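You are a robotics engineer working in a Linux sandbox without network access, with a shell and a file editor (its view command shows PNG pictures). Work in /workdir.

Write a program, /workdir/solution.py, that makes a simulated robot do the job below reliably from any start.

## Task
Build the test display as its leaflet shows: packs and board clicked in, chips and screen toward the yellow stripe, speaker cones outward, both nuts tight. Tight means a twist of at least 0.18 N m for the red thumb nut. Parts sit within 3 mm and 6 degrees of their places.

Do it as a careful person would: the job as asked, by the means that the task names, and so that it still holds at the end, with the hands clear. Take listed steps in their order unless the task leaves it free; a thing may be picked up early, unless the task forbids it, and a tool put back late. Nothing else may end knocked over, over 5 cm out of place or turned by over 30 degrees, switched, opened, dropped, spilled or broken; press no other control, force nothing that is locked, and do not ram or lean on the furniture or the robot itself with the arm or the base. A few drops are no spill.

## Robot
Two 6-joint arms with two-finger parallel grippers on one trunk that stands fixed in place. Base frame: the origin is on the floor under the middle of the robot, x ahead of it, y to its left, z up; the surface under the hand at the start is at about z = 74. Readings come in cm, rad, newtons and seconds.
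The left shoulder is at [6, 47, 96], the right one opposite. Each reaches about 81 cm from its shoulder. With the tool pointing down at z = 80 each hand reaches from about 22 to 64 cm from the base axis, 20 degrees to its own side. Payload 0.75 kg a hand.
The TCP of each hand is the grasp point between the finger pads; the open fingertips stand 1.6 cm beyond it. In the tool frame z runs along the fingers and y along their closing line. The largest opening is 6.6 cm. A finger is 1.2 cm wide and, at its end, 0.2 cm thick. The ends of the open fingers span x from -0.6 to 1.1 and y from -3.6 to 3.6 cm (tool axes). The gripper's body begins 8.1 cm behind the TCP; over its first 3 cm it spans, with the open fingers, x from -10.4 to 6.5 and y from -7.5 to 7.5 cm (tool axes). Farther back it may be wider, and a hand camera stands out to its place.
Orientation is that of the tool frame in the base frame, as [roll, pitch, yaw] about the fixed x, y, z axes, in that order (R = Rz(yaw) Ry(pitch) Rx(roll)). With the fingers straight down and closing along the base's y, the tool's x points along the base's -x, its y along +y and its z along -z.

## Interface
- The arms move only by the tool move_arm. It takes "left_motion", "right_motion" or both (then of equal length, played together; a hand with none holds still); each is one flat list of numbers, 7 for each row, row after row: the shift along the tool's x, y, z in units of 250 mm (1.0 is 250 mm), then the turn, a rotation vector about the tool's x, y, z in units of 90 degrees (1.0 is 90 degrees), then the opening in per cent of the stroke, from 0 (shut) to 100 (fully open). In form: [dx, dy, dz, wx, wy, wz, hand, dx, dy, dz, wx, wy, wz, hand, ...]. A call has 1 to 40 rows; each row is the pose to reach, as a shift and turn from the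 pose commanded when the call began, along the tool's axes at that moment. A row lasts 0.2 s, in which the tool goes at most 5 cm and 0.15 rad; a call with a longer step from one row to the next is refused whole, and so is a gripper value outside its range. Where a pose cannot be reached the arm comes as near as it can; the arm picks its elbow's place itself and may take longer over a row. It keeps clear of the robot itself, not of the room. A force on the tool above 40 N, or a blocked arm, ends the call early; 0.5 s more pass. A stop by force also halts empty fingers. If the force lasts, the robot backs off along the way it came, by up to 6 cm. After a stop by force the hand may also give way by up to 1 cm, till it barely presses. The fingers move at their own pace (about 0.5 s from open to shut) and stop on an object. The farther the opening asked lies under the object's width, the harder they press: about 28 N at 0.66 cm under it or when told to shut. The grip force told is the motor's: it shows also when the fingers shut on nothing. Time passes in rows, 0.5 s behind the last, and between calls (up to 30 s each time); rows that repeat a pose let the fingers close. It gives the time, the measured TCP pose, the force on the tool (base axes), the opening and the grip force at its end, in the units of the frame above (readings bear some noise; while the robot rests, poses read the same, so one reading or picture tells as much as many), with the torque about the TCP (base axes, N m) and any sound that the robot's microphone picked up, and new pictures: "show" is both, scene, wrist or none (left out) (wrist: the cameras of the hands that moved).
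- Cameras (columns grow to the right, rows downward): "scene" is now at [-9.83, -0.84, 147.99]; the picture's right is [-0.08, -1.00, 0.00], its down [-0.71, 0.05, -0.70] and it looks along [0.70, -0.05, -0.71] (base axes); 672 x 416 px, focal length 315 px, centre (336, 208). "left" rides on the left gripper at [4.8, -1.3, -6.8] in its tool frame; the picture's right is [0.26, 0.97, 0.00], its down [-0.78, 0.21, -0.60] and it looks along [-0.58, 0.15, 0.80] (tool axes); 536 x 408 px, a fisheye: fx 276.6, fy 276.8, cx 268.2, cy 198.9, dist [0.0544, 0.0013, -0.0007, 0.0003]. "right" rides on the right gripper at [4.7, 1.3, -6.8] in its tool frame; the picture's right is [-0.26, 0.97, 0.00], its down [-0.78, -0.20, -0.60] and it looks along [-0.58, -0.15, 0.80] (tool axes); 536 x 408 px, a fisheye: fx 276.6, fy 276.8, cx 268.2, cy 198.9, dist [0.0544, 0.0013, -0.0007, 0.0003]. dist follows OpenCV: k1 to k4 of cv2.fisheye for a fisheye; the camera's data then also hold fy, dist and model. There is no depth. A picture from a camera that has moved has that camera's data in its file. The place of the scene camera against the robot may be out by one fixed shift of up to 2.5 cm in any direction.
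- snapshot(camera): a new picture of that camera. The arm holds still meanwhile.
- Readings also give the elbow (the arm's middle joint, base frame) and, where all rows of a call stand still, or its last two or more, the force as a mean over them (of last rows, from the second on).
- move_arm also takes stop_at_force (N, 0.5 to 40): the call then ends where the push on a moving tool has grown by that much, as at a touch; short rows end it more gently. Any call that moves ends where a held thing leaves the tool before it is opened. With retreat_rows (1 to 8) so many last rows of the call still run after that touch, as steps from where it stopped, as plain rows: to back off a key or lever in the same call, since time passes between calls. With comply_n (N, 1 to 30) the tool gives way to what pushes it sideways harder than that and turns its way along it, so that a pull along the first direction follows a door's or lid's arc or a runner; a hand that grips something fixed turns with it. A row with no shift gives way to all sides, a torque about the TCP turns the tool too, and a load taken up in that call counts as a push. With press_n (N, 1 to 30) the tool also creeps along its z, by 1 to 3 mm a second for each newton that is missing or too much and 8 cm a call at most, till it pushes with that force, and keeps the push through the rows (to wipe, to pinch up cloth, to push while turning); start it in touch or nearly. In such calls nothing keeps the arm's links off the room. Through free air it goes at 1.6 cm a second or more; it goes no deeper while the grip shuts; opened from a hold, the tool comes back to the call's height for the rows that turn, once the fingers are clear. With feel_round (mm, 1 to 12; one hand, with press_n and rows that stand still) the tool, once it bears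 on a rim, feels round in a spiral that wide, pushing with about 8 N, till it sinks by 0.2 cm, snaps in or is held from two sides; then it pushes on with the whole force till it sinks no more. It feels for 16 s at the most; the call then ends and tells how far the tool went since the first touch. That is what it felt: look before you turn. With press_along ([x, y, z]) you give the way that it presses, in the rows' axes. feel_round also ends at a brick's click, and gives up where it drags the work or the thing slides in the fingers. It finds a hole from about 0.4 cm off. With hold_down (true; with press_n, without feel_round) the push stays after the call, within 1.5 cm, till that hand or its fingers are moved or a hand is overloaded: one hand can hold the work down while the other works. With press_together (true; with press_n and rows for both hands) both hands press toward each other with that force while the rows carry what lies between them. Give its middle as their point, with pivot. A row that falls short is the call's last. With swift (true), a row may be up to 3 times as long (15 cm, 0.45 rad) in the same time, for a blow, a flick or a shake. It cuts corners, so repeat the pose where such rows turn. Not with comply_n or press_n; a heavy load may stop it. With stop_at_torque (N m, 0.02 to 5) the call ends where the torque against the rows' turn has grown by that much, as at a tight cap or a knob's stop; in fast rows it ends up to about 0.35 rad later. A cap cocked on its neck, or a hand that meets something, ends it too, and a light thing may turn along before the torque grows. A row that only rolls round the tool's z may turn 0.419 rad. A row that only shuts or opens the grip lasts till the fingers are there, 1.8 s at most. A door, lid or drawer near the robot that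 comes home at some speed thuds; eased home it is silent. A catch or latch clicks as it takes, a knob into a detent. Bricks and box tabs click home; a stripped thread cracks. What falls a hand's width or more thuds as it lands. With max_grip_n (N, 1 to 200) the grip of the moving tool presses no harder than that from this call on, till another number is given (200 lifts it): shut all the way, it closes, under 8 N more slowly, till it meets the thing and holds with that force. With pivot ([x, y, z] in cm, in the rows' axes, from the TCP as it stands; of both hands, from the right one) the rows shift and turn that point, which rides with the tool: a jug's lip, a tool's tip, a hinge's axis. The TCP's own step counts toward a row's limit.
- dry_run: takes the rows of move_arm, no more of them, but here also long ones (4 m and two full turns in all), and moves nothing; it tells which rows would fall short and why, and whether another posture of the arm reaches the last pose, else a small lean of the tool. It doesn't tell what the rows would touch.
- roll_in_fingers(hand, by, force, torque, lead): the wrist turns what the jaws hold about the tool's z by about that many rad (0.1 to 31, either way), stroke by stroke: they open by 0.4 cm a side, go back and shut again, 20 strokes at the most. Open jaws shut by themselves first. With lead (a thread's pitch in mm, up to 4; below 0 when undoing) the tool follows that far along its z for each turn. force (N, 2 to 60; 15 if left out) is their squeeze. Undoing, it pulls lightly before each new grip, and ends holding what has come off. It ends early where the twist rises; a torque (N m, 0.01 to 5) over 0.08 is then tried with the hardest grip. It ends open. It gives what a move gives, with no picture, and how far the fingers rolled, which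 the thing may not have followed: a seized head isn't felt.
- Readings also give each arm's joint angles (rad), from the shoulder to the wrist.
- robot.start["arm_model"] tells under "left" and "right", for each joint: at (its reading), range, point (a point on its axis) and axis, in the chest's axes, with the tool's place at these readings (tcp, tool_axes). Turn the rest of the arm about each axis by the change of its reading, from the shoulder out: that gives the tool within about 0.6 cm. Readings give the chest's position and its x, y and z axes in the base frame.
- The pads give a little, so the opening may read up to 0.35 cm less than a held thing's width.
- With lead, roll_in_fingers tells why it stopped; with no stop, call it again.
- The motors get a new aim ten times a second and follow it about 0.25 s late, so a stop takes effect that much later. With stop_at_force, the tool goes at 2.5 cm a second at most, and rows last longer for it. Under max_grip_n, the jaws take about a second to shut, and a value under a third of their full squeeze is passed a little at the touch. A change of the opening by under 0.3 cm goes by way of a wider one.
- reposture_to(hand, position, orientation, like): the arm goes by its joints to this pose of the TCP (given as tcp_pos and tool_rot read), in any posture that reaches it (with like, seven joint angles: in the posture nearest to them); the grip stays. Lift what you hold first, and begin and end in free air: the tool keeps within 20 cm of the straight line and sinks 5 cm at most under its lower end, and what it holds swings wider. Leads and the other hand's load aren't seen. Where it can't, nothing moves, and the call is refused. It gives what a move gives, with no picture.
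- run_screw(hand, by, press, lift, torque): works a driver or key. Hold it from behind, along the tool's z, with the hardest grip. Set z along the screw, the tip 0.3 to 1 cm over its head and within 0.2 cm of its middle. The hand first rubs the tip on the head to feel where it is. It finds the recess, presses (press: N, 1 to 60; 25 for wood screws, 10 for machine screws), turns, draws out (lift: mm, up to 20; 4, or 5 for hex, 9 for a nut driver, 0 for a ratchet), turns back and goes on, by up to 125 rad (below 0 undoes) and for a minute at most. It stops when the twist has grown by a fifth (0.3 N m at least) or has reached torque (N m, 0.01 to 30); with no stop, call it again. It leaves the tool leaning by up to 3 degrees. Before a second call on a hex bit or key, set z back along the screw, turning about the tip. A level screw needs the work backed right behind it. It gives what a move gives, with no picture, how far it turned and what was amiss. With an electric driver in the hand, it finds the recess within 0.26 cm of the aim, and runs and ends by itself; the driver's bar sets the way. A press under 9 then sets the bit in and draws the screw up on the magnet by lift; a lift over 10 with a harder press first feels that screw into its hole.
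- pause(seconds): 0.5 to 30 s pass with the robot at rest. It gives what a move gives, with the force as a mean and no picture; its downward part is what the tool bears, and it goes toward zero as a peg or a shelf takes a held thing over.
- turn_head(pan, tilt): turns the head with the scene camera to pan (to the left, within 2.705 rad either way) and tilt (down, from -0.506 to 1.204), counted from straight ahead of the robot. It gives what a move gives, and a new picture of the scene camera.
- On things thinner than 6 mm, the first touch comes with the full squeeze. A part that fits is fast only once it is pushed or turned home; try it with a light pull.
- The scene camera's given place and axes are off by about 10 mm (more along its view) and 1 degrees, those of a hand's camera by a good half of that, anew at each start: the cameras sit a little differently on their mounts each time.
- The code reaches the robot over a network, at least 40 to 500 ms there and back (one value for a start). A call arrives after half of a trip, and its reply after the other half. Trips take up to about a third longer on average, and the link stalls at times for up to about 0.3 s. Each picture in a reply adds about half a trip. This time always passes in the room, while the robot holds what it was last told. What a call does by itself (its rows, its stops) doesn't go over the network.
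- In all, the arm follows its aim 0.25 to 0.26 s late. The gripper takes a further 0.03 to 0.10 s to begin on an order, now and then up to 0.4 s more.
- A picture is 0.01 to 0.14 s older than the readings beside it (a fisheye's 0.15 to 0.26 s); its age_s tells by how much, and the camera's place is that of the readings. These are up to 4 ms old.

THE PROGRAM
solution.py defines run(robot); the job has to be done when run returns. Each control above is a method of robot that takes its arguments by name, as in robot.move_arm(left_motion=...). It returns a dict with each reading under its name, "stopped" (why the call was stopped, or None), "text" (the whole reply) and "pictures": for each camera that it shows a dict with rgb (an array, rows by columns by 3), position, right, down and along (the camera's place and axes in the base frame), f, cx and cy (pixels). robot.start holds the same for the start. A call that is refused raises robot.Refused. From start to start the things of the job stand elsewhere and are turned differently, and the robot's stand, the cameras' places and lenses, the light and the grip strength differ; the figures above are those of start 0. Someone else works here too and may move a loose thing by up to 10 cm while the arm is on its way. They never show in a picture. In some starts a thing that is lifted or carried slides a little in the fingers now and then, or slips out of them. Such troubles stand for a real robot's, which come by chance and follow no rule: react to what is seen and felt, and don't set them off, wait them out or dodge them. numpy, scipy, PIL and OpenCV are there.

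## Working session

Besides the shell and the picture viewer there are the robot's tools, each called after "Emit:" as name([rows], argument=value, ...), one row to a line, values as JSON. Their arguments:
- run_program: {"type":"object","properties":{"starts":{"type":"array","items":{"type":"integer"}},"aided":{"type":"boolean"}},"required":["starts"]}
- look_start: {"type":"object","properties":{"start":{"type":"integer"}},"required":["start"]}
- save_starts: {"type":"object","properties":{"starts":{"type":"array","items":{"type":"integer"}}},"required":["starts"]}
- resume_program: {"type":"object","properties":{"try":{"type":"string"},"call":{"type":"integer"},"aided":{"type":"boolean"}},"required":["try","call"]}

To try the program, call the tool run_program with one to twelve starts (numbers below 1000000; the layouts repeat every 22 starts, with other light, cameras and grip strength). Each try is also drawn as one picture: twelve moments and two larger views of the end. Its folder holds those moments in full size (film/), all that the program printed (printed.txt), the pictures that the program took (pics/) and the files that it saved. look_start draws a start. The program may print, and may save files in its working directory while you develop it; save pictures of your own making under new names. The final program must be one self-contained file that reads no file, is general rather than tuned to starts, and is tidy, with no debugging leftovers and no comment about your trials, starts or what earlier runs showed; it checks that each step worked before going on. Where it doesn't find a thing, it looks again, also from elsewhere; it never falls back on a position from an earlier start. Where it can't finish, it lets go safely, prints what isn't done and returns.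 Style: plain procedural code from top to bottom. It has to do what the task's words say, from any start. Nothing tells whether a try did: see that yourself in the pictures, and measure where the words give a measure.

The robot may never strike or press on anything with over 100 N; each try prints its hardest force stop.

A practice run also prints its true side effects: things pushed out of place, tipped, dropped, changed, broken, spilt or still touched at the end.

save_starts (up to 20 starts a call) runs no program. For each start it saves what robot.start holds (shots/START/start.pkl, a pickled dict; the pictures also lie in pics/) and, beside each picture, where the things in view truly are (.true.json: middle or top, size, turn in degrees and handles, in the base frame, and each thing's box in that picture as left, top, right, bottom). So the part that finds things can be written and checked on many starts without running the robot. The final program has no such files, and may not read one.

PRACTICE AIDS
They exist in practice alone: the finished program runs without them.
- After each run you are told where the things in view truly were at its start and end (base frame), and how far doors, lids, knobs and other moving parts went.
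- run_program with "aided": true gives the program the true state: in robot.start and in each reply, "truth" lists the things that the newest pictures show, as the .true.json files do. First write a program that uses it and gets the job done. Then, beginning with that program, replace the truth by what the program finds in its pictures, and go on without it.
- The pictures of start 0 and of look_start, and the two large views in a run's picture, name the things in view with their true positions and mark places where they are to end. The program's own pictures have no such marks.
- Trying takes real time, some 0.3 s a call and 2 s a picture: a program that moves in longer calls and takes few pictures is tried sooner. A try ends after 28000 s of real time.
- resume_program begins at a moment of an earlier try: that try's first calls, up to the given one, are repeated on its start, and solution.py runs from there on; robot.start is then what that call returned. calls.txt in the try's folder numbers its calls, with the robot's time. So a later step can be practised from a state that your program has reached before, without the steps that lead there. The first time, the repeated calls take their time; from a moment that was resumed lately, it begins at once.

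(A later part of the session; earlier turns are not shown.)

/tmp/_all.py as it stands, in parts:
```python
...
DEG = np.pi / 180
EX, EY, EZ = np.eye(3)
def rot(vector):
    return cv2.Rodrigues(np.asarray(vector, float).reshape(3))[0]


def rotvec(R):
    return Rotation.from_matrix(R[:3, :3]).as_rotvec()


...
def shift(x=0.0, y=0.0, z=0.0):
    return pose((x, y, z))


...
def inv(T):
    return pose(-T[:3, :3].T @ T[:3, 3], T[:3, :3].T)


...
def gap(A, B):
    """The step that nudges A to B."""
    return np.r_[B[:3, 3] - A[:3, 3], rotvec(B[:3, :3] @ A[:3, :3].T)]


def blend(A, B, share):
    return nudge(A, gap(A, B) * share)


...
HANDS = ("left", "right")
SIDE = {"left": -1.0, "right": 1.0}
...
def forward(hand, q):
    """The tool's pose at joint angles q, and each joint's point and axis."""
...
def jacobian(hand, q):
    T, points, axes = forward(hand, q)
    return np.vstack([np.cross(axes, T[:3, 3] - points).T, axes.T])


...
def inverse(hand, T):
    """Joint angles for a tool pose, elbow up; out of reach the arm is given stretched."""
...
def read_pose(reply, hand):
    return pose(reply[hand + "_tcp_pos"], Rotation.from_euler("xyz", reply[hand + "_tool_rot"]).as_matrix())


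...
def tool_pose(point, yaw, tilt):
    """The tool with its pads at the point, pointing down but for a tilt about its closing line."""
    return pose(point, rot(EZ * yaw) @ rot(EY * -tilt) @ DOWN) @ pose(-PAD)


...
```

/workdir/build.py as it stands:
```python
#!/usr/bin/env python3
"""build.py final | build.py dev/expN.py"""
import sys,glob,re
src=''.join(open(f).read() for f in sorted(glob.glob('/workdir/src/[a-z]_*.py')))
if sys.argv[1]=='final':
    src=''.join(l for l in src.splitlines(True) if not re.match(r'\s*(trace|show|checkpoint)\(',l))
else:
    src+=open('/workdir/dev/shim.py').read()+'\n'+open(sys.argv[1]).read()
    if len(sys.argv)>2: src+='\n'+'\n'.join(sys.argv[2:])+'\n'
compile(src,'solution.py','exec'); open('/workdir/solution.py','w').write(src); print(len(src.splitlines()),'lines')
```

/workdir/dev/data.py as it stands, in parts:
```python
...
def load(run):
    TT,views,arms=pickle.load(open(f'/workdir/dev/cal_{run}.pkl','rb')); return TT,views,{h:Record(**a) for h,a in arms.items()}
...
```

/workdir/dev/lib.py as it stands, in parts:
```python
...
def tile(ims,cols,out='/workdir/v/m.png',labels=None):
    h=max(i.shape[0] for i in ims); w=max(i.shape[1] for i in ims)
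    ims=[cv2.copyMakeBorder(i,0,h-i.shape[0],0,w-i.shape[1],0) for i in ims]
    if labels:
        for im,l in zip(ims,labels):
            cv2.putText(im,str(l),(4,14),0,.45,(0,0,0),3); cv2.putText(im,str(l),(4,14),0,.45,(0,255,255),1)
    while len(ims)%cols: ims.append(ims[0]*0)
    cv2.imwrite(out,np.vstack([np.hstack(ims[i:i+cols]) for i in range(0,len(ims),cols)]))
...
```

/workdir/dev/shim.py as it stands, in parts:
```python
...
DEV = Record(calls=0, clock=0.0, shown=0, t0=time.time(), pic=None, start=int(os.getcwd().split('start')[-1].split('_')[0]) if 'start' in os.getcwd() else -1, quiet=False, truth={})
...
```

View /workdir/start0/pics/000_scene.png

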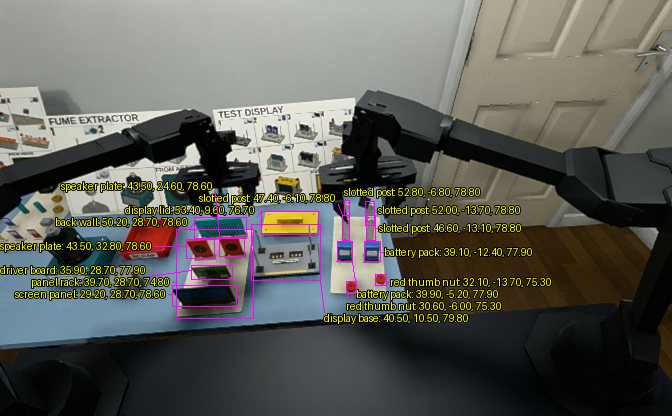

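```bash
cd /workdir && cat > dev/exp3.py <<'EOF'
def run(robot):
    s=DEV.start; out=[]; rng=np.random.default_rng(s)
    P={1:{'right':tool_pose((41,-14,94),60*DEG,10*DEG),'left':tool_pose((41,14,94),-60*DEG,10*DEG)},
       2:{'right':tool_pose((30,-25,92),0,0),'left':tool_pose((46,0,93),-60*DEG,30*DEG)},
       4:{'right':tool_pose((34,0,84),90*DEG,10*DEG),'left':tool_pose((30,30,100),0,0)},
       10:{'right':tool_pose((34,-6,84),90*DEG,0*DEG),'left':tool_pose((30,30,100),0,0)}}[s]
    aim={}
    for h in ('left','right') if s!=2 else ('right','left'):
        T=P[h]; r=robot.reposture_to(hand=h,position=list(T[:3,3]),orientation=list(Rotation.from_matrix(T[:3,:3]).as_euler('xyz'))); aim[h]=T
    def go(tag,goals,rows=2,opening=100,**kw):
        m={}
        for h,G in goals.items():
            m[h+'_motion']=[]
            for k in range(rows+1):
                D=inv(aim[h])@blend(aim[h],G,min(1,(k+1)/rows)); m[h+'_motion']+=[float(v) for v in [*D[:3,3]/25,*rotvec(D)/(np.pi/2),opening]]
            aim[h]=G
        r=robot.move_arm(**m,**kw)
        out.append(dict(tag=tag,aim=dict(aim),reply={k:v for k,v in r.items() if k!='pictures'})); pickle.dump(out,open('out.pkl','wb'))
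        if r['stopped']: print('STOP',r['stopped'])
        return r
    if s in(1,2):
        q={h:inverse(h,aim[h]) for h in HANDS}
        step=np.array([1,4,3,1.2,1.2,2])*1e-3
        for sign,n in((1,10),(-1,16),(1,16),(-1,16),(1,16)):
            for k in range(n):
                for h in HANDS: q[h]=q[h]+sign*step*(np.array([1,1,-1,1,1,1]) if h=='left' else np.array([1,1,1,1,-1,1]))
                go('tri',{h:forward(h,q[h])[0] for h in HANDS})
        for k in range(40):
            for h in HANDS: q[h]=inverse(h,P[h])+rng.normal(size=6)*np.array([6,15,15,8,8,10])*1e-3
            go('rand',{h:forward(h,q[h])[0] for h in HANDS},rows=3)
    else:
        h='right'; T=shift(z=-4.5)@aim[h]; r=go('down',{h:T},8,0); K=np.array([43,265,227,10,37,10.4])
        z=r['right_tcp_pos'][2]; still=0
        for k in range(30):
            r=go('step',{h:shift(z=-.3)@aim[h]},2,0); z1=r['right_tcp_pos'][2]; still=still+1 if z-z1<.1 else 0; z=z1
            if still>=2: break
        r=go('up',{h:shift(z=2.5)@aim[h]},4,0); r=go('down',{h:shift(z=-1.9)@aim[h]},8,0)
        q0=inverse(h,aim[h]); J=jacobian(h,q0); J[:3]=J[:3]/100
        def push(F): return go(('F',F),{h:forward(h,q0+J[:3].T@np.array(F,float)/K)[0]},4,0)
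        for f in(1,2,4,8,12,16,20): push((0,0,-f))
        for F in[(2,0),(4,0),(0,0),(-2,0),(-4,0),(0,0),(0,2),(0,4),(0,0),(0,-2),(0,-4),(0,0)]: push((*F,-20))
        for f in(16,12,8,4,2,0,-4,-8,-12,-16,-20): push((0,0,-f))
        for f in(-12,-6,0,2,4): push((0,0,-f))
        for F in[(.5,0),(1,0),(2,0),(3,0),(4,0),(0,0),(-1,0),(-2,0),(-3,0),(0,0)]: push((*F,-4))
        go('up',{h:shift(z=5)@aim[h]},4,0)
    print('done',len(out))
EOF
python3 build.py dev/exp3.py
```

```text
1194 lines
```

Emit:
run_program(starts=[1,2,4,10])

```text
start 1: the program ran to its end; ended at 187 s after 116 calls; force stops 0; side effects: none; picture: runs/010_start1/film.png
truly, at the start (base frame, cm): screen panel middle [31.6, 23.0, 78.6], turned -93.0 degrees; back wall middle [52.6, 21.8, 78.6], turned -93.0 degrees; display lid middle [56.3, -1.8, 76.7], turned -113.0 degrees; slotted post middle [51.9, -16.8, 78.8], turned -88.0 degrees; slotted post middle [52.2, -23.8, 78.8], turned -88.0 degrees; slotted post middle [57.4, -16.6, 78.8], turned -88.0 degrees; slotted post middle [57.7, -23.6, 78.8], turned -88.0 degrees; speaker plate middle [46.1, 26.2, 78.6], turned -93.0 degrees; speaker plate middle [45.7, 18.1, 78.6], turned -93.0 degrees; driver board middle [38.3, 22.6, 77.9], turned -93.0 degrees; battery pack middle [44.4, -16.9, 77.9], turned -88.0 degrees; red thumb nut middle [38.3, -19.3, 75.3], turned -13.0 degrees; battery pack middle [44.7, -24.1, 77.9], turned -88.0 degrees; red thumb nut middle [39.2, -26.3, 75.3], turned -139.0 degrees; display base middle [40.5, 0.5, 79.8], turned -90.0 degrees; post board middle [47.1, -20.4, 75.2], turned -88.0 degrees
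truly, at the end (base frame, cm): screen panel middle [31.6, 23.0, 78.6], turned -93.0 degrees; back wall middle [52.6, 21.8, 78.6], turned -93.0 degrees; display lid middle [56.3, -1.8, 76.7], turned -113.0 degrees; slotted post middle [51.9, -16.8, 78.8], turned -88.0 degrees; slotted post middle [52.2, -23.8, 78.8], turned -88.0 degrees; slotted post middle [57.4, -16.6, 78.8], turned -88.0 degrees; slotted post middle [57.7, -23.6, 78.8], turned -88.0 degrees; speaker plate middle [46.1, 26.2, 78.6], turned -93.0 degrees; speaker plate middle [45.7, 18.1, 78.6], turned -93.0 degrees; driver board middle [38.3, 22.6, 77.9], turned -93.0 degrees; battery pack middle [44.4, -16.9, 77.9], turned -88.0 degrees; red thumb nut middle [38.3, -19.3, 75.3], turned -13.0 degrees; battery pack middle [44.7, -24.1, 77.9], turned -88.0 degrees; red thumb nut middle [39.2, -26.3, 75.3], turned -139.0 degrees; panel rack middle [42.1, 22.4, 74.8], turned -93.0 degrees; post board middle [47.1, -20.4, 75.2], turned -88.0 degrees
done 114

start 2: the program ran to its end; ended at 159 s after 116 calls; force stops 0; side effects: none; picture: runs/010_start2/film.png
truly, at the start (base frame, cm): screen panel middle [30.6, 19.4, 78.6], turned -92.0 degrees; back wall middle [51.6, 18.8, 78.6], turned -92.0 degrees; display lid middle [56.5, 0.5, 76.7], turned -78.0 degrees; slotted post middle [53.1, -15.2, 78.8], turned -85.0 degrees; slotted post middle [53.8, -22.1, 78.8], turned -85.0 degrees; slotted post middle [58.6, -14.7, 78.8], turned -85.0 degrees; slotted post middle [59.3, -21.6, 78.8], turned -85.0 degrees; speaker plate middle [45.1, 23.1, 78.6], turned -92.0 degrees; speaker plate middle [44.9, 14.9, 78.6], turned -92.0 degrees; driver board middle [37.4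, 19.2, 77.9], turned -92.0 degrees; battery pack middle [45.6, -15.8, 77.9], turned -85.0 degrees; red thumb nut middle [39.0, -15.3, 75.3], turned 102.0 degrees; battery pack middle [46.3, -23.0, 77.9], turned -85.0 degrees; red thumb nut middle [39.3, -23.5, 75.3], turned 95.0 degrees; display base middle [40.5, 0.5, 79.8], turned -90.0 degrees; panel rack middle [41.1, 19.1, 74.8], turned -92.0 degrees
truly, at the end (base frame, cm): screen panel middle [30.6, 19.4, 78.6], turned -92.0 degrees; back wall middle [51.6, 18.8, 78.6], turned -92.0 degrees; display lid middle [56.5, 0.5, 76.7], turned -78.0 degrees; slotted post middle [53.1, -15.2, 78.8], turned -85.0 degrees; slotted post middle [53.8, -22.1, 78.8], turned -85.0 degrees; slotted post middle [58.6, -14.7, 78.8], turned -85.0 degrees; slotted post middle [59.3, -21.6, 78.8], turned -85.0 degrees; speaker plate middle [45.1, 23.1, 78.6], turned -92.0 degrees; speaker plate middle [44.9, 14.9, 78.6], turned -92.0 degrees; driver board middle [37.4, 19.2, 77.9], turned -92.0 degrees; battery pack middle [45.6, -15.8, 77.9], turned -85.0 degrees; red thumb nut middle [39.0, -15.3, 75.3], turned 102.0 degrees; battery pack middle [46.3, -23.0, 77.9], turned -85.0 degrees; red thumb nut middle [39.3, -23.5, 75.3], turned 95.0 degrees; display base middle [40.5, 0.5, 79.8], turned -90.0 degrees; lid rest middle [56.5, 0.5, 74.7], turned -78.0 degrees
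done 114

start 4: the program ran to its end; ended at 110 s after 67 calls; force stops 0; side effects: none; picture: runs/010_start4/film.png
truly, at the start (base frame, cm): screen panel middle [39.5, 24.9, 78.6], turned -82.0 degrees; back wall middle [60.3, 27.8, 78.6], turned -82.0 degrees; display lid middle [59.9, 6.0, 76.7], turned -93.0 degrees; slotted post middle [50.6, -9.4, 78.8], turned -83.0 degrees; slotted post middle [51.5, -16.4, 78.8], turned -83.0 degrees; slotted post middle [56.1, -8.7, 78.8], turned -83.0 degrees; slotted post middle [57.0, -15.6, 78.8], turned -83.0 degrees; speaker plate middle [53.2, 30.9, 78.6], turned -82.0 degrees; speaker plate middle [54.3, 22.8, 78.6], turned -82.0 degrees; driver board middle [46.2, 25.8, 77.9], turned -82.0 degrees; battery pack middle [43.1, -10.3, 77.9], turned -83.0 degrees; red thumb nut middle [36.2, -11.3, 75.3], turned 97.0 degrees; battery pack middle [47.3, -12.2, 77.9], turned 107.0 degrees; red thumb nut middle [35.3, -16.9, 75.3], turned -124.0 degrees; display base middle [45.5, 5.5, 79.8], turned -90.0 degrees; panel rack middle [49.9, 26.3, 74.8], turned -82.0 degrees
truly, at the end (base frame, cm): screen panel middle [39.5, 24.9, 78.6], turned -82.0 degrees; back wall middle [60.3, 27.8, 78.6], turned -82.0 degrees; display lid middle [59.9, 6.0, 76.7], turned -93.0 degrees; slotted post middle [50.6, -9.4, 78.8], turned -83.0 degrees; slotted post middle [51.5, -16.4, 78.8], turned -83.0 degrees; slotted post middle [56.1, -8.7, 78.8], turned -83.0 degrees; slotted post middle [57.0, -15.6, 78.8], turned -83.0 degrees; speaker plate middle [53.2, 30.9, 78.6], turned -82.0 degrees; speaker plate middle [54.3, 22.8, 78.6], turned -82.0 degrees; driver board middle [46.2, 25.8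, 77.9], turned -82.0 degrees; battery pack middle [43.1, -10.3, 77.9], turned -83.0 degrees; red thumb nut middle [36.2, -11.3, 75.3], turned 97.0 degrees; battery pack middle [47.3, -12.2, 77.9], turned 107.0 degrees; red thumb nut middle [35.3, -16.9, 75.3], turned -124.0 degrees; display base middle [45.5, 5.5, 79.8], turned -90.0 degrees; post board middle [46.1, -13.5, 75.2], turned -83.0 degrees
done 65

start 10: the program ran to its end; ended at 108 s after 68 calls; force stops 0; side effects: none; picture: runs/010_start10/film.png
truly, at the start (base frame, cm): screen panel middle [38.4, 16.4, 78.6], turned -86.0 degrees; back wall middle [59.3, 17.8, 78.6], turned -86.0 degrees; display lid middle [59.2, -5.2, 76.7], turned -85.0 degrees; slotted post middle [56.0, -20.2, 78.8], turned -95.0 degrees; slotted post middle [55.5, -27.2, 78.8], turned -95.0 degrees; slotted post middle [61.5, -20.7, 78.8], turned -95.0 degrees; slotted post middle [61.0, -27.6, 78.8], turned -95.0 degrees; speaker plate middle [52.4, 21.4, 78.6], turned -86.0 degrees; speaker plate middle [53.0, 13.3, 78.6], turned -86.0 degrees; driver board middle [45.1, 16.8, 77.9], turned -86.0 degrees; battery pack middle [40.4, -27.5, 77.9], turned 137.0 degrees; red thumb nut middle [43.9, -18.8, 75.3], turned 157.0 degrees; battery pack middle [48.0, -26.7, 77.9], turned -95.0 degrees; red thumb nut middle [52.0, -24.7, 75.3], turned -5.0 degrees; post board middle [50.8, -23.3, 75.2], turned -95.0 degrees; display base middle [45.5, -4.5, 79.8], turned -90.0 degrees
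truly, at the end (base frame, cm): screen panel middle [38.4, 16.4, 78.6], turned -86.0 degrees; back wall middle [59.3, 17.8, 78.6], turned -86.0 degrees; display lid middle [59.2, -5.2, 76.7], turned -85.0 degrees; slotted post middle [56.0, -20.2, 78.8], turned -95.0 degrees; slotted post middle [55.5, -27.2, 78.8], turned -95.0 degrees; slotted post middle [61.5, -20.7, 78.8], turned -95.0 degrees; slotted post middle [61.0, -27.6, 78.8], turned -95.0 degrees; speaker plate middle [52.4, 21.4, 78.6], turned -86.0 degrees; speaker plate middle [53.0, 13.3, 78.6], turned -86.0 degrees; driver board middle [45.1, 16.8, 77.9], turned -86.0 degrees; battery pack middle [40.4, -27.5, 77.9], turned 137.0 degrees; red thumb nut middle [43.9, -18.8, 75.3], turned 157.0 degrees; battery pack middle [48.0, -26.7, 77.9], turned -95.0 degrees; display base middle [45.5, -4.5, 79.8], turned -90.0 degrees; post board middle [50.8, -23.3, 75.2], turned -95.0 degrees; clean filter middle [41.0, 34.7, 77.1], turned 90.0 degrees
done 66
```

```bash
cd /workdir && cat > dev/t14.py <<'EOF'
exec(open('/workdir/dev/lib.py').read())
def plot(series,w=330,h=230,label=''):
    im=np.full((h,w,3),255,np.uint8); X=np.concatenate([s[0] for s in series]); Y=np.concatenate([s[1] for s in series])
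    x0,x1,y0,y1=X.min(),X.max(),Y.min(),Y.max()
    for (x,y),c in zip(series,[(200,0,0),(0,0,220),(0,150,0),(0,0,0)]):
        p=np.c_[10+(x-x0)/(x1-x0+1e-9)*(w-20),h-10-(y-y0)/(y1-y0+1e-9)*(h-35)].astype(np.int32)
        cv2.polylines(im,[p],False,c,1,cv2.LINE_AA)
        for a in p: cv2.circle(im,tuple(int(v) for v in a),2,c,-1)
    cv2.putText(im,f'{label} y {y0:.1f}..{y1:.1f}',(4,14),0,.45,(0,0,0),1); return im
ims=[]
for s in(1,2):
    out=pickle.load(open(f'/workdir/runs/010_start{s}/out.pkl','rb'))
    for h in HANDS:
        o=[x for x in out if x['tag']=='tri']
        c=np.array([inverse(h,x['aim'][h]) for x in o])*1e3; q=np.array([inverse(h,read_pose(x['reply'],h)) for x in o])*1e3
        print(s,h,q[0]/1e3)
        for j in range(6): ims.append(plot([(np.arange(len(o)),c[:,j]-c[0,j]),(np.arange(len(o)),q[:,j]-c[0,j])],w=300,label=f'{s}{h[0]} j{j}'))
tile(ims,6)
EOF
python3 dev/t14.py
```

```text
1 left [ 0.74  0.35  1.48  0.05  1.15 -0.32]
1 right [ 0.74  0.36  1.48  0.06  1.15 -0.32]
2 left [ 0.83  0.63  1.14  0.14  0.87 -0.28]
2 right [ 0.74  0.01  2.03 -0.    1.12  0.74]
```

View /workdir/v/m.png

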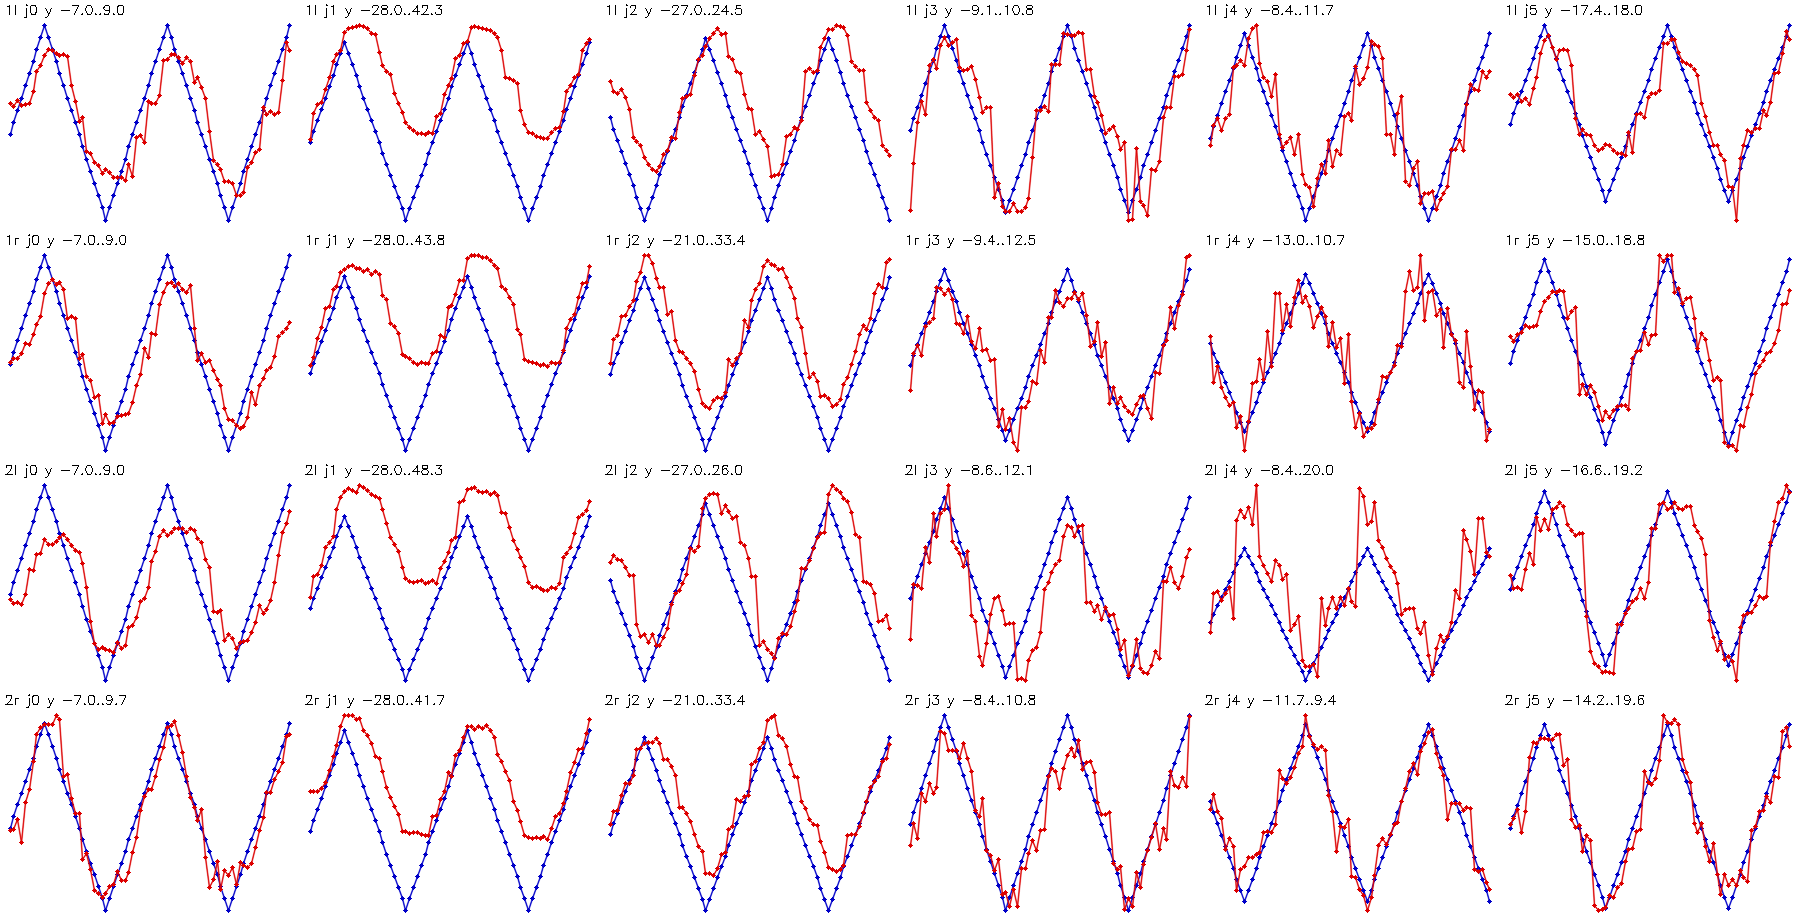

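```bash
cd /workdir && cat > dev/t15.py <<'EOF'
exec(open('/workdir/dev/lib.py').read())
from scipy.optimize import least_squares
for s in(1,2):
    out=pickle.load(open(f'/workdir/runs/010_start{s}/out.pkl','rb'))
    for h in HANDS:
        c=np.array([inverse(h,x['aim'][h]) for x in out])*1e3; q=np.array([inverse(h,read_pose(x['reply'],h)) for x in out])*1e3
        R=[];P=[]
        for j in range(6):
            def f(p): return np.clip(q[:-1,j],c[1:,j]+p[0]-p[1],c[1:,j]+p[0]+p[1])-q[1:,j]
            def f2(p):
                y=[q[0,j]]
                for k in range(1,len(c)): y.append(np.clip(y[-1],c[k,j]+p[0]-p[1],c[k,j]+p[0]+p[1]))
                return np.array(y[1:])-q[1:,j]
            r=least_squares(f2,[15 if j==1 else 5 if j==2 else 0,8 if j==1 else 2]); R.append(r.fun); P.append(r.x)
        R=np.array(R).T; print(s,h,'sag',np.array(P)[:,0],'slack',np.array(P)[:,1]); print('   sd tri',R[:72].std(0),'rand',R[74:].std(0),'auto',np.array([np.corrcoef(R[:71,j],R[1:72,j])[0,1] for j in range(6)]))
        J=jacobian(h,q[0]/1e3); T=forward(h,q[0]/1e3)[0]; p=T[:3,3]+T[:3,2]*5; Jp=J[:3]+np.cross(J[3:].T,p-T[:3,3]).T
        az=rot(EZ*SIDE[h]*q[0,0]/1e3); E=(R@Jp.T/100)@az; print('   cart sd (rad,tan,z) tri',E[:72].std(0),'rand',E[74:].std(0),'indep',np.sqrt(((az.T@Jp/100)**2*R[74:].var(0)).sum(1)))
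        if h=='right': print(np.corrcoef(R.T))
for s in(4,10):
    out=pickle.load(open(f'/workdir/runs/010_start{s}/out.pkl','rb')); h='right'; print(s)
    i0=[i for i,x in enumerate(out) if x['tag'][0]=='F'][0]; T0=read_pose(out[i0]['reply'],h)
    for x in out[i0-6:]:
        T=read_pose(x['reply'],h); q=inverse(h,T); c=inverse(h,x['aim'][h]); J=jacobian(h,q); J[:3]/=100
        F=np.array(x['reply']['right_ft_force']); tau=J.T@np.r_[F,x['reply']['right_torque']]
        print(str(x['tag'][1] if x['tag'][0]=='F' else x['tag']).ljust(13),np.round(gap(T0,T)[:3]*10,1),np.round((c-q)*1e3).astype(int),np.round(F,1),np.round(tau,2))
    break
EOF
python3 dev/t15.py
```

```text
1 left sag [-0.02 17.93  8.69  0.3   0.32  0.08] slack [ 2.25 13.77  6.52  2.23  1.97  2.51]
   sd tri [0.92 1.88 2.36 1.96 2.12 2.9 ] rand [1.54 1.87 3.06 2.24 2.81 3.07] auto [0.38 0.3  0.34 0.33 0.36 0.59]
   cart sd (rad,tan,z) tri [0.42 0.48 0.6 ] rand [0.78 0.61 1.07] indep [1.22 0.91 1.36]
1 right sag [-1.05 18.15  8.08  0.25  1.08 -0.97] slack [ 2.59 13.92  4.04  2.14  0.02  3.28]
   sd tri [0.84 2.13 2.45 1.93 2.71 2.9 ] rand [1.37 1.66 4.19 2.82 3.55 3.19] auto [0.4  0.24 0.46 0.35 0.24 0.4 ]
   cart sd (rad,tan,z) tri [0.57 0.41 0.98] rand [1.2  0.57 1.23] indep [1.62 0.93 1.6 ]
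[[ 1.    0.11  0.19 -0.49 -0.3   0.54]
 [ 0.11  1.   -0.38  0.09  0.26  0.02]
 [ 0.19 -0.38  1.   -0.05 -0.56  0.1 ]
 [-0.49  0.09 -0.05  1.   -0.07 -0.49]
 [-0.3   0.26 -0.56 -0.07  1.   -0.05]
 [ 0.54  0.02  0.1  -0.49 -0.05  1.  ]]
2 left sag [-0.5  23.85  5.62 -0.95  3.8  -0.33] slack [ 2.95 15.01  6.16  1.82  1.45  1.92]
   sd tri [0.95 2.28 3.67 2.94 3.47 4.22] rand [1.28 2.88 4.49 2.86 3.8  2.76] auto [0.67 0.52 0.51 0.67 0.28 0.68]
   cart sd (rad,tan,z) tri [0.63 0.57 0.86] rand [0.72 0.62 1.84] indep [1.51 0.98 2.65]
2 right sag [-0.2  14.34  6.08 -0.46 -0.19 -0.24] slack [ 1.21 10.92  5.32  2.01  0.63  1.45]
   sd tri [1.41 1.65 2.11 1.51 1.78 2.82] rand [1.86 2.13 2.59 2.32 2.34 3.28] auto [0.6  0.4  0.39 0.11 0.46 0.32]
   cart sd (rad,tan,z) tri [0.62 0.48 0.58] rand [0.99 0.68 0.71] indep [1.17 0.8  0.97]
[[ 1.    0.08 -0.13 -0.3   0.1   0.56]
 [ 0.08  1.   -0.47  0.14  0.12 -0.06]
 [-0.13 -0.47  1.    0.07 -0.31 -0.11]
 [-0.3   0.14  0.07  1.   -0.15 -0.43]
 [ 0.1   0.12 -0.31 -0.15  1.    0.15]
 [ 0.56 -0.06 -0.11 -0.43  0.15  1.  ]]
4
step          [-0.4  0.   3.4] [ -1 -10   2   8  -9  -8] [0.5 0.2 3.4] [-0.17 -1.66 -0.83 -0.08  0.1   0.  ]
step          [-0.4 -0.2  0.2] [ -1 -11   2   6  -9  -7] [ 0.3 -0.7  3.8] [-0.28 -1.67 -0.6  -0.1   0.3  -0.04]
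step          [-0.3 -0.1 -0.1] [ -1  -6   3   7 -15  -8] [-4.5 -6.8  9.4] [ 0.22 -3.24  0.5   0.01  1.61  0.  ]
step          [-0.3  0.  -0.1] [ -1   0   3   8 -21  -9] [-3.7 -5.  14.4] [ 0.41 -6.07 -1.31  0.06  1.4  -0.04]
up            [-3.1 -3.7  2.5] [  0 -41  -1   2   1  -1] [ 7.4 12.6 -6.8] [ 0.02  0.86 -3.2   0.18 -2.64  0.03]
down          [0.1 0.5 1.1] [ 0 -8  0  6 -4 -7] [0.8 0.3 2.6] [-0.29 -1.23 -0.65 -0.06  0.11  0.03]
(0, 0, -1)    [0. 0. 0.] [ 0 -6 -2  3  1 -3] [1.9 2.6 6.7] [-0.12 -3.93 -2.66  0.02 -0.44 -0.03]
(0, 0, -2)    [-0.1 -0.1  0. ] [ 0 -4 -2  1  3 -3] [-4.7 -8.   6.4] [-0.07 -1.89  1.23 -0.05  1.38  0.01]
(0, 0, -4)    [-0.1 -0.1  0. ] [ 0  0  1 -2  4 -3] [ 3.1  4.2 10.8] [-0.25 -6.53 -4.49  0.09 -0.91 -0.  ]
(0, 0, -8)    [-0.2 -0.1 -0.1] [-2  8  7 -1  6 -4] [ 0.6 -0.7 13.1] [-0.51 -7.02 -3.52  0.09 -0.23  0.04]
(0, 0, -12)   [-0.2 -0.1 -0.1] [-2 16 12 -7  9 -2] [ 3.9  5.3 15.6] [-0.44 -9.48 -6.37  0.32 -1.35  0.13]
(0, 0, -16)   [-0.4  0.  -0.1] [-4 25 16 -8 13  2] [ 0.7  2.8 17.3] [  0.37 -10.23  -6.09   0.45  -1.23   0.06]
(0, 0, -20)   [-0.4  0.  -0.1] [ -4  33  22 -14  14   1] [ 2.8  4.9 22.5] [  0.04 -13.27  -8.19   0.43  -1.55   0.03]
(2, 0, -20)   [-0.9  0.2 -0.4] [-33  32  21 -18   9  -7] [-1.6  5.2 23.5] [  2.08 -13.34  -7.68   1.11  -1.09   0.15]
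(4, 0, -20)   [-1.   0.2 -0.5] [-58  30  22 -33  -1 -10] [-11.2  -1.5  23.9] [  4.58 -11.69  -4.26   1.88   0.77   0.28]
(0, 0, -20)   [-0.9  0.2 -0.4] [-9 31 25  0 11  2] [-0.1  2.4 23.6] [  0.75 -13.41  -7.47   0.35  -1.13  -0.07]
(-2, 0, -20)  [-0.7  0.2 -0.3] [17 32 26 10 18  5] [ 9.5 10.1 22.7] [ -1.48 -14.77 -10.86  -0.22  -2.94  -0.15]
(-4, 0, -20)  [-0.4  0.  -0.2] [47 33 27 10 25 17] [ 9.2  4.5 19.3] [ -3.02 -12.68  -8.93  -0.53  -2.69  -0.1 ]
(0, 0, -20)   [-0.6  0.  -0.4] [ -5  32  24 -14  13   1] [ 2.9  7.3 21.8] [  0.6  -13.4   -8.82   0.69  -2.01   0.08]
(0, 2, -20)   [-0.6  0.2 -0.3] [ 9 30 21  0  4  6] [-0.6 -3.2 24.3] [ -0.58 -12.6   -5.71   0.    -0.    -0.04]
(0, 4, -20)   [-0.4  0.2 -0.3] [25 28 20 12 -6  6] [ 4.  -0.5 27.4] [ -1.91 -14.74  -7.76  -0.25  -0.53  -0.06]
(0, 0, -20)   [-0.8  0.1 -0.3] [-6 31 25 -9 11 -2] [-0.7  0.5 19.7] [  0.41 -10.94  -5.74   0.48  -0.69   0.05]
(0, -2, -20)  [-1.   0.1 -0.4] [-23  33  26 -16  22  -1] [-0.1  5.6 21.3] [  1.45 -12.89  -7.98   0.9   -1.78   0.14]
(0, -4, -20)  [-1.2 -0.1 -0.4] [-38  35  29 -26  28   4] [-0.8 10.  19.7] [  3.03 -12.78  -8.81   1.4   -2.45   0.12]
(0, 0, -20)   [-1.   0.1 -0.4] [-10  32  24   3  12   1] [ 1.8  4.7 22.4] [  0.54 -13.11  -7.95   0.29  -1.44  -0.09]
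(0, 0, -16)   [-0.9  0.  -0.4] [-8 23 21  4  6 -1] [-3.2 -4.5 18.9] [ 0.31 -9.45 -3.61  0.11  0.35 -0.09]
(0, 0, -12)   [-0.7  0.  -0.3] [-5 14 16  1  3  5] [-1.1 -3.1 17.6] [-0.31 -9.15 -4.   -0.   -0.03 -0.07]
(0, 0, -8)    [-0.5 -0.1 -0.3] [-2  5 13 -2 -3  3] [ 0.3 -0.1 12.8] [-0.14 -6.95 -3.57  0.04 -0.29 -0.04]
(0, 0, -4)    [-0.4 -0.1 -0.3] [-2 -2  5  4 -2 -4] [ 1.4  2.1 11.2] [-0.08 -6.31 -3.74  0.17 -0.48  0.03]
(0, 0, -2)    [-0.1 -0.2 -0.2] [ 0 -7  4  2 -5  0] [-0.1 -1.9  8.8] [-0.42 -4.44 -1.86 -0.15  0.11 -0.07]
(0, 0, 0)     [-0.1 -0.2 -0.1] [  0 -11   1   5  -6   0] [-1.6 -4.8  6.5] [-0.61 -2.67 -0.2  -0.15  0.66  0.  ]
(0, 0, 4)     [-0.3  0.8  0.1] [  2 -19  -4   2  -6   0] [-0.9 -0.8  0.9] [ 0.24  0.03  0.45 -0.01  0.5  -0.02]
(0, 0, 8)     [-0.3  3.8  0.9] [  0 -27  -9   3   2   0] [ 4.1  5.8 -1.7] [-0.26 -0.17 -1.71 -0.08 -1.03 -0.03]
(0, 0, 12)    [-0.2  4.9  1.7] [  0 -35 -11   4   0  -5] [ 0.3  2.5 -2.7] [ 0.57  1.24  0.18  0.18 -0.13  0.01]
(0, 0, 16)    [0.8 7.9 5.7] [  0 -38 -13   5   1  -3] [ 3.1  5.7 -5.4] [ 0.16  2.03 -0.4   0.04 -0.77 -0.  ]
(0, 0, 20)    [ 1.7 11.9 11.6] [  0 -39 -12   2  -1  -1] [ 2.6  3.7 -6.2] [-0.18  2.62  0.29 -0.18 -0.65 -0.04]
(0, 0, 12)    [ 2.2 11.4 11.5] [ -1 -22  -3  -3   6   0] [ 2.3  4.2 -2.1] [-0.04  0.08 -1.22  0.18 -1.04  0.11]
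(0, 0, 6)     [1.8 6.9 9.1] [  0 -11   0   1   0  -2] [-1.7 -1.9  2.6] [ 0.19 -1.17 -0.09  0.18  0.2   0.08]
(0, 0, 0)     [0.1 1.2 0. ] [  0 -10  -2   0   4   1] [-1.1 -2.6  1.6] [-0.27 -0.53  0.33  0.    0.28  0.05]
(0, 0, -2)    [0.1 1.2 0. ] [ 0 -6  1 -3  6  1] [0.6 1.9 4.8] [ 0.23 -3.02 -2.05  0.18 -0.51  0.02]
(0, 0, -4)    [ 0.   1.3 -0.1] [-1 -2  4 -2  7 -2] [3.1 4.4 6.5] [-0.26 -4.4  -3.51  0.16 -1.    0.06]
(0.5, 0, -4)  [ 0.   1.2 -0.1] [-7 -1  2 -7  6  0] [0.9 4.5 6.1] [ 0.83 -4.21 -3.26  0.33 -1.   -0.01]
(1, 0, -4)    [ 0.   1.2 -0.1] [-13  -1   1 -13   5   3] [-0.7  0.8  6.8] [ 0.48 -3.93 -2.18  0.34 -0.38  0.06]
(2, 0, -4)    [ 0.   1.2 -0.1] [-24  -2   2 -22   1   3] [-4.1 -1.   8.2] [ 1.5  -3.98 -1.35  0.72  0.3   0.15]
(3, 0, -4)    [-0.2  1.3 -0.2] [-39  -3   1 -22  -2  -1] [-5.5  1.3  9.2] [ 2.87 -4.38 -1.67  1.14  0.46  0.13]
(4, 0, -4)    [-0.4  1.3 -0.2] [-55  -2  -1 -19  -4  -8] [-7.9 -0.5  9.2] [ 3.49 -4.04 -0.9   1.24  0.78  0.11]
(0, 0, -4)    [-0.1  1.1  0. ] [-3 -1  3  5  7 -2] [-2.5 -4.6  6.6] [-0.07 -2.91 -0.36 -0.13  0.49 -0.09]
(-1, 0, -4)   [0.  1.1 0. ] [10 -1  4 10 10 -3] [3.9 4.3 6.1] [-0.6  -4.52 -3.79 -0.14 -1.34 -0.05]
(-2, 0, -4)   [0.  1.1 0. ] [23 -1  7 14 10  4] [6.7 4.5 6.7] [-1.79 -5.08 -4.45 -0.51 -1.61 -0.12]
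(-3, 0, -4)   [-0.7  1.1  0. ] [37 -2  8 15 10  7] [ 3.9 -3.1  8. ] [-2.63 -4.6  -2.41 -0.88 -0.53 -0.13]
(0, 0, -4)    [-1.1  1.  -0.1] [  0  -2   5 -11   1   1] [3.6 6.9 9.3] [ 0.16 -6.25 -4.98  0.46 -1.37  0.12]
up            [-6.4 -9.9 25. ] [  0 -38 -14  -2   3   2] [-0.8 -0.1 -6.3] [ 0.28  3.12  1.6   0.08 -0.13  0.03]
```

```bash
cd /workdir && cat > dev/t16.py <<'EOF'
exec(open('/workdir/dev/lib.py').read())
def table(s,h):
    out=pickle.load(open(f'/workdir/runs/010_start{s}/out.pkl','rb')); E=[];W=[];Js=[]
    for x in out[1:]:
        q=inverse(h,read_pose(x['reply'],h)); c=inverse(h,x['aim'][h]); J=jacobian(h,q); J[:3]/=100
        E.append(c-q); W.append(np.r_[x['reply'][h+'_ft_force'],x['reply'][h+'_torque']]); Js.append(J)
    return np.array(E),np.array(W),np.array(Js)
for s,h in((4,'right'),(10,'right'),(1,'right'),(2,'left')):
    E,W,Js=table(s,h); tau=np.einsum('nij,ni->nj',Js,W); print(s,h,'W sd',W.std(0))
    A=np.c_[E,np.ones(len(E))]; X=np.linalg.lstsq(A,tau,rcond=None)[0]; print(np.round(X[:6].T)); print(' res',(A@X-tau).std(0))
    r=A@X-tau; print(' svd',np.linalg.svd(r)[1]/np.sqrt(len(r)),np.linalg.svd(r)[2][0])
E,W,Js=table(4,'right')
for e,w in list(zip(E,W))[-48:-30]: print(np.round(e*1e3),w)
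EOF
python3 dev/t16.py
```

```text
4 right W sd [3.43 3.93 8.59 0.23 0.15 0.07]
[[ -59.  -12.   20.  -21.   -4.  -16.]
 [  -6. -185.  -80.   16.   -8.  -57.]
 [ -47.   -4. -187.   56.  -91.   49.]
 [ -10.   -3.   12.  -26.    2.  -14.]
 [ -29.   61. -113.   33.  -75.   42.]
 [   3.   -0.   -0.  -11.    0.   -7.]]
 res [0.28 1.11 1.16 0.1  0.51 0.03]
 svd [1.58 0.59 0.29 0.06 0.05 0.01] [-0.02 -0.65 -0.71  0.02 -0.26  0.  ]
10 right W sd [3.39 3.67 9.84 0.17 0.16 0.07]
[[ -70.   -4.    7.  -11.   -3.   13.]
 [   7. -196. -127.    1.   16.  -53.]
 [ -38.  -54. -155.   48.  -92.   96.]
 [ -18.   -1.   -1.  -22.   -0.  -10.]
 [ -26.   35.  -73.   30.  -83.   74.]
 [   4.    1.   -1.  -11.   -1.   -9.]]
 res [0.29 1.4  1.48 0.11 0.59 0.03]
 svd [2.06 0.5  0.3  0.06 0.05 0.01] [-0.01 -0.66 -0.71 -0.01 -0.26  0.  ]
1 right W sd [4.   3.6  3.11 0.15 0.16 0.04]
[[ -25.    9.   -5.  -22.  -13.  -22.]
 [ -28.  -68. -141.  -20.  -90.  -15.]
 [-115.   58. -257.  -49. -242.  -23.]
 [ -10.    3.    5.  -22.    3.  -13.]
 [ -66.   73. -130.  -24. -141.   -7.]
 [  -1.   -0.   -0.   -6.    1.   -2.]]
 res [0.26 0.44 1.01 0.11 0.48 0.03]
 svd [1.18 0.27 0.22 0.08 0.06 0.02] [-0.02 -0.34 -0.85  0.02 -0.39 -0.  ]
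2 left W sd [8.26 9.19 1.72 0.13 0.14 0.04]
[[  -6.   12.  -12.    7.  -30.  -11.]
 [  58.  -64. -155.   36. -142.   11.]
 [ 123.   77. -266.   62. -330.   10.]
 [ -13.    1.    6.  -15.    6.  -12.]
 [  71.   84. -158.   30. -211.    4.]
 [  -4.    0.   -1.  -10.    0.   -6.]]
 res [0.35 0.62 1.13 0.1  0.63 0.05]
 svd [1.41 0.34 0.25 0.09 0.05 0.01] [ 0.07  0.41  0.8  -0.01  0.44  0.  ]
[ -0. -41.  -1.   2.   1.  -1.] [ 7.4  12.6  -6.8  -0.06  0.1  -0.02]
[-0. -8.  0.  6. -4. -7.] [ 0.8   0.3   2.6  -0.29  0.15  0.  ]
[ 0. -6. -2.  3.  1. -3.] [ 1.9   2.6   6.7  -0.35  0.14  0.05]
[ 0. -4. -2.  1.  3. -3.] [-4.7  -8.    6.4   0.22 -0.18 -0.04]
[ 0.  0.  1. -2.  4. -3.] [ 3.1   4.2  10.8  -0.38  0.16  0.03]
[-2.  8.  7. -1.  6. -4.] [ 0.6  -0.7  13.1  -0.04  0.06 -0.03]
[-2. 16. 12. -7.  9. -2.] [ 3.9   5.3  15.6  -0.26  0.25 -0.09]
[-4. 25. 16. -8. 13.  2.] [ 0.7   2.8  17.3   0.22 -0.12 -0.08]
[ -4.  33.  22. -14.  14.   1.] [ 2.8   4.9  22.5  -0.09  0.11 -0.01]
[-33.  32.  21. -18.   9.  -7.] [-1.6   5.2  23.5  -0.07  0.24 -0.12]
[-58.  30.  22. -33.  -1. -10.] [-11.2   -1.5   23.9    0.24   0.16  -0.25]
[-9. 31. 25.  0. 11.  2.] [-0.1   2.4  23.6   0.04 -0.21  0.04]
[17. 32. 26. 10. 18.  5.] [ 9.5  10.1  22.7  -0.41  0.03  0.16]
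[47. 33. 27. 10. 25. 17.] [ 9.2   4.5  19.3   0.25 -0.33  0.04]
[ -5.  32.  24. -14.  13.   1.] [ 2.9   7.3  21.8   0.    0.09 -0.07]
[ 9. 30. 21.  0.  4.  6.] [-0.6  -3.2  24.3  -0.1  -0.09  0.03]
[25. 28. 20. 12. -6.  6.] [ 4.   -0.5  27.4  -0.5   0.23  0.1 ]
[-6. 31. 25. -9. 11. -2.] [-0.7   0.5  19.7   0.2  -0.04 -0.06]
```

```bash
cd /workdir
grep -E "refine|align|PART|felt|seen|released|gripped|CHECK" runs/008_start1/printed.txt | cut -c1-170 | head -60; ls runs/008_start1/fits | head -70 | tr '\n' ' '
```

```text
20 51s CHECKPOINT calibrated real 64 cpu 3
20 51s PART left pack right tilt 14.00 cost 0.88
23 59s refine pack right 0.69 144.89 [-0.72 -0.59 -0.94 0.16 0.55 -0.43]
30 71s gripped 1.95 [0.88 -0.25 0.92]
37 85s refine pack left 0.78 86.27 [1.52 -1.10 -0.98 0.25 -1.17 0.14]
38 85s refine pack right 0.53 219.57 [-1.43 2.58 1.03 1.23 -0.43 -0.15]
38 85s align 0 [-0.28 -1.81 -1.77 -1.47 1.78 -0.07] grip moved [-1.57 0.12 0.23 1.52 -1.46 -0.34]
40 88s refine pack left 0.74 86.27 [0.53 -0.76 0.33 -0.44 -0.08 0.05]
41 88s refine pack right 0.58 217.03 [-0.72 0.75 -0.14 0.51 0.12 -0.33]
41 88s align 1 [0.30 -0.16 -0.48 0.02 0.01 0.37] grip moved [-0.10 0.22 -0.20 0.02 -0.06 0.29]
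41 88s CHECKPOINT aligned real 126 cpu 4
42 93s felt [-0.47 0.70 1.00 -0.07 0.29 -0.16] w 1.92
44 95s refine pack left 0.76 72.60 [1.28 -4.87 0.34 -2.23 -1.76 0.73]
45 95s refine pack right 0.57 286.05 [-1.25 3.02 -0.42 1.95 0.91 -0.38]
45 95s seen [0.57 0.93 -0.48 0.22 -0.77 0.25] w 1.92
48 101s refine pack left 0.38 58.15 [0.09 0.04 -0.61 0.09 -0.14 0.51]
48 101s released [0.28 -0.20 -22.3 -0.24 -0.47 0.41] w 2.63
48 101s CHECKPOINT left pack real 149 cpu 5
48 101s PART right pack right tilt 0.00 cost 0.47
51 109s refine pack right 0.72 139.53 [-1.14 -3.23 0.01 -1.33 0.17 -0.05]
55 117s gripped 1.92 [-0.05 0.12 0.96]
59 126s refine pack left 0.80 94.01 [1.04 -0.18 -1.79 1.04 -0.92 -0.09]
60 126s refine pack right 0.43 210.73 [-1.70 2.12 1.21 1.88 0.56 0.67]
60 126s align 0 [0.89 -1.97 0.74 -2.90 0.33 -0.61] grip moved [-2.04 0.65 0.57 0.37 -2.92 -0.54]
67 137s refine pack left 0.69 91.65 [-0.21 -0.47 -0.02 -0.16 -0.04 -0.29]
68 137s refine pack right 0.50 207.32 [-0.34 0.06 0.09 0.10 0.09 0.29]
68 137s align 1 [0.40 -0.04 3.45 0.09 -0.31 -0.13] grip moved [0.28 0.45 -0.06 -0.03 0.07 0.04]
68 137s CHECKPOINT aligned real 210 cpu 6
69 157s felt [4.82 10.1 6.08 1.86 -1.70 0.32] w 1.92
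70 174s felt again [4.90 14.9 6.03 2.04 -1.90 1.89] w 1.92
71 191s felt again [4.95 14.6 5.67 0.82 -0.90 0.86] w 1.92
72 209s felt again [4.35 15.0 5.35 0.93 -1.37 -0.08] w 1.92
74 211s refine pack left 0.76 71.45 [0.65 -2.31 0.20 -1.29 -0.20 0.91]
75 211s refine pack right 0.52 234.64 [0.48 1.09 -0.21 1.25 -0.34 -0.26]
75 211s seen [6.73 14.5 4.91 1.02 -2.09 0.46] w 1.92
78 216s refine pack left 0.07 62.82 [-1.03 -1.45 -0.06 0.24 -0.16 0.29]
78 216s released [-3.40 23.5 -16.0 1.04 -1.64 1.20] w 2.65
78 216s CHECKPOINT right pack real 349 cpu 7
78 216s PART driver board left tilt 7.00 cost 0.25
81 231s refine board left 0.69 163.94 [-0.44 -0.24 0.81 -0.10 -2.58 -0.35]
87 242s gripped 0.05 [0.73 -0.58 1.09]
93 254s refine board right 0.77 240.51 [-3.11 -2.84 -0.97 -0.01 0.99 0.83]
94 254s refine board left 0.27 99.87 [-1.03 -0.40 0.36 0.04 0.07 0.01]
94 254s align 0 [3.70 3.55 1.09 0.21 -1.16 -1.08] grip moved [-2.67 -3.13 1.32 0.88 -0.00 -0.95]
97 259s refine board right 0.71 233.04 [-0.27 0.07 0.25 -0.01 0.01 -0.32]
98 259s refine board left 0.49 145.22 [-1.83 -0.56 0.48 -0.03 1.10 0.23]
98 259s align 1 [1.60 -0.02 -0.04 0.24 -1.05 -0.27] grip moved [-0.24 -2.11 -0.57 1.07 -0.08 -0.03]
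103 267s refine board right 0.70 224.13 [0.92 0.26 -0.08 -0.13 -1.00 -0.05]
104 267s refine board left 0.30 124.54 [0.28 0.18 -0.12 -0.01 0.20 0.05]
104 267s align 2 [-1.62 0.30 -0.13 -0.13 1.04 0.14] grip moved [0.39 0.88 0.06 -1.03 -0.14 0.18]
104 267s CHECKPOINT aligned real 427 cpu 9
105 287s felt [4.33 -3.50 0.63 -1.32 -1.87 -0.92] w 0.05
107 290s refine board right 0.73 210.21 [-8.19 0.88 0.92 2.15 5.14 -0.41]
108 290s refine board left 0.60 179.92 [1.98 0.84 -0.79 0.04 0.05 0.38]
108 290s seen [5.18 -4.57 0.20 -0.15 2.44 -0.14] w 0.13
111 296s refine board right 0.59 208.73 [-0.74 4.77 0.78 -0.52 -2.21 1.21]
111 296s released [1.14 -1.37 1.49 -0.57 0.33 0.82] w 0.70
111 296s CHECKPOINT driver board real 481 cpu 10
111 296s PART back left post right tilt 35.00 cost 3.42
114 309s refine post right 0.71 122.85 [-2.47 -1.19 -1.26 0.44 0.23 0.42]
0004_0001_base.pkl 0006_0002_base.pkl 0008_0003_base.pkl 0010_0004_base.pkl 0013_0005_base.pkl 0015_0006_base.pkl 0017_0007_base.pkl 0019_0008_base.pkl 0023_0009_base.pkl 0023_0010_pack.pkl 0037_0011_base.pkl 0037_0012_pack.pkl 0038_0013_base.pkl 0038_0014_pack.pkl 0040_0015_base.pkl 0040_0016_pack.pkl 0041_0017_base.pkl 0041_0018_pack.pkl 0044_0019_base.pkl 0044_0020_pack.pkl 0045_0021_base.pkl 0045_0022_pack.pkl 0048_0023_base.pkl 0048_0024_pack.pkl 0051_0025_base.pkl 0051_0026_pack.pkl 0059_0027_base.pkl 0059_0028_pack.pkl 0060_0029_base.pkl 0060_0030_pack.pkl 0067_0031_base.pkl 0067_0032_pack.pkl 0068_0033_base.pkl 0068_0034_pack.pkl 0074_0035_base.pkl 0074_0036_pack.pkl 0075_0037_base.pkl 0075_0038_pack.pkl 0078_0039_base.pkl 0078_0040_pack.pkl 0081_0041_base.pkl 0081_0042_board.pkl 0093_0043_base.pkl 0093_0044_board.pkl 0094_0045_base.pkl 0094_0046_board.pkl 0097_0047_base.pkl 0097_0048_board.pkl 0098_0049_base.pkl 0098_0050_board.pkl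 0103_0051_base.pkl 0103_0052_board.pkl 0104_0053_base.pkl 0104_0054_board.pkl 0107_0055_base.pkl 0107_0056_board.pkl 0108_0057_base.pkl 0108_0058_board.pkl 0111_0059_base.pkl 0111_0060_board.pkl 0114_0061_base.pkl 0114_0062_post.pkl 0129_0063_base.pkl 0129_0064_post.pkl 0130_0065_base.pkl 0130_0066_post.pkl 0133_0067_base.pkl 0133_0068_post.pkl 0134_0069_base.pkl 0134_0070_post.pkl 
```

```bash
cd /workdir && python3 fv.py 008_start1 3 2.5 600 40 41 41_base 103 104 104_base
```

```text
6 tiles
```

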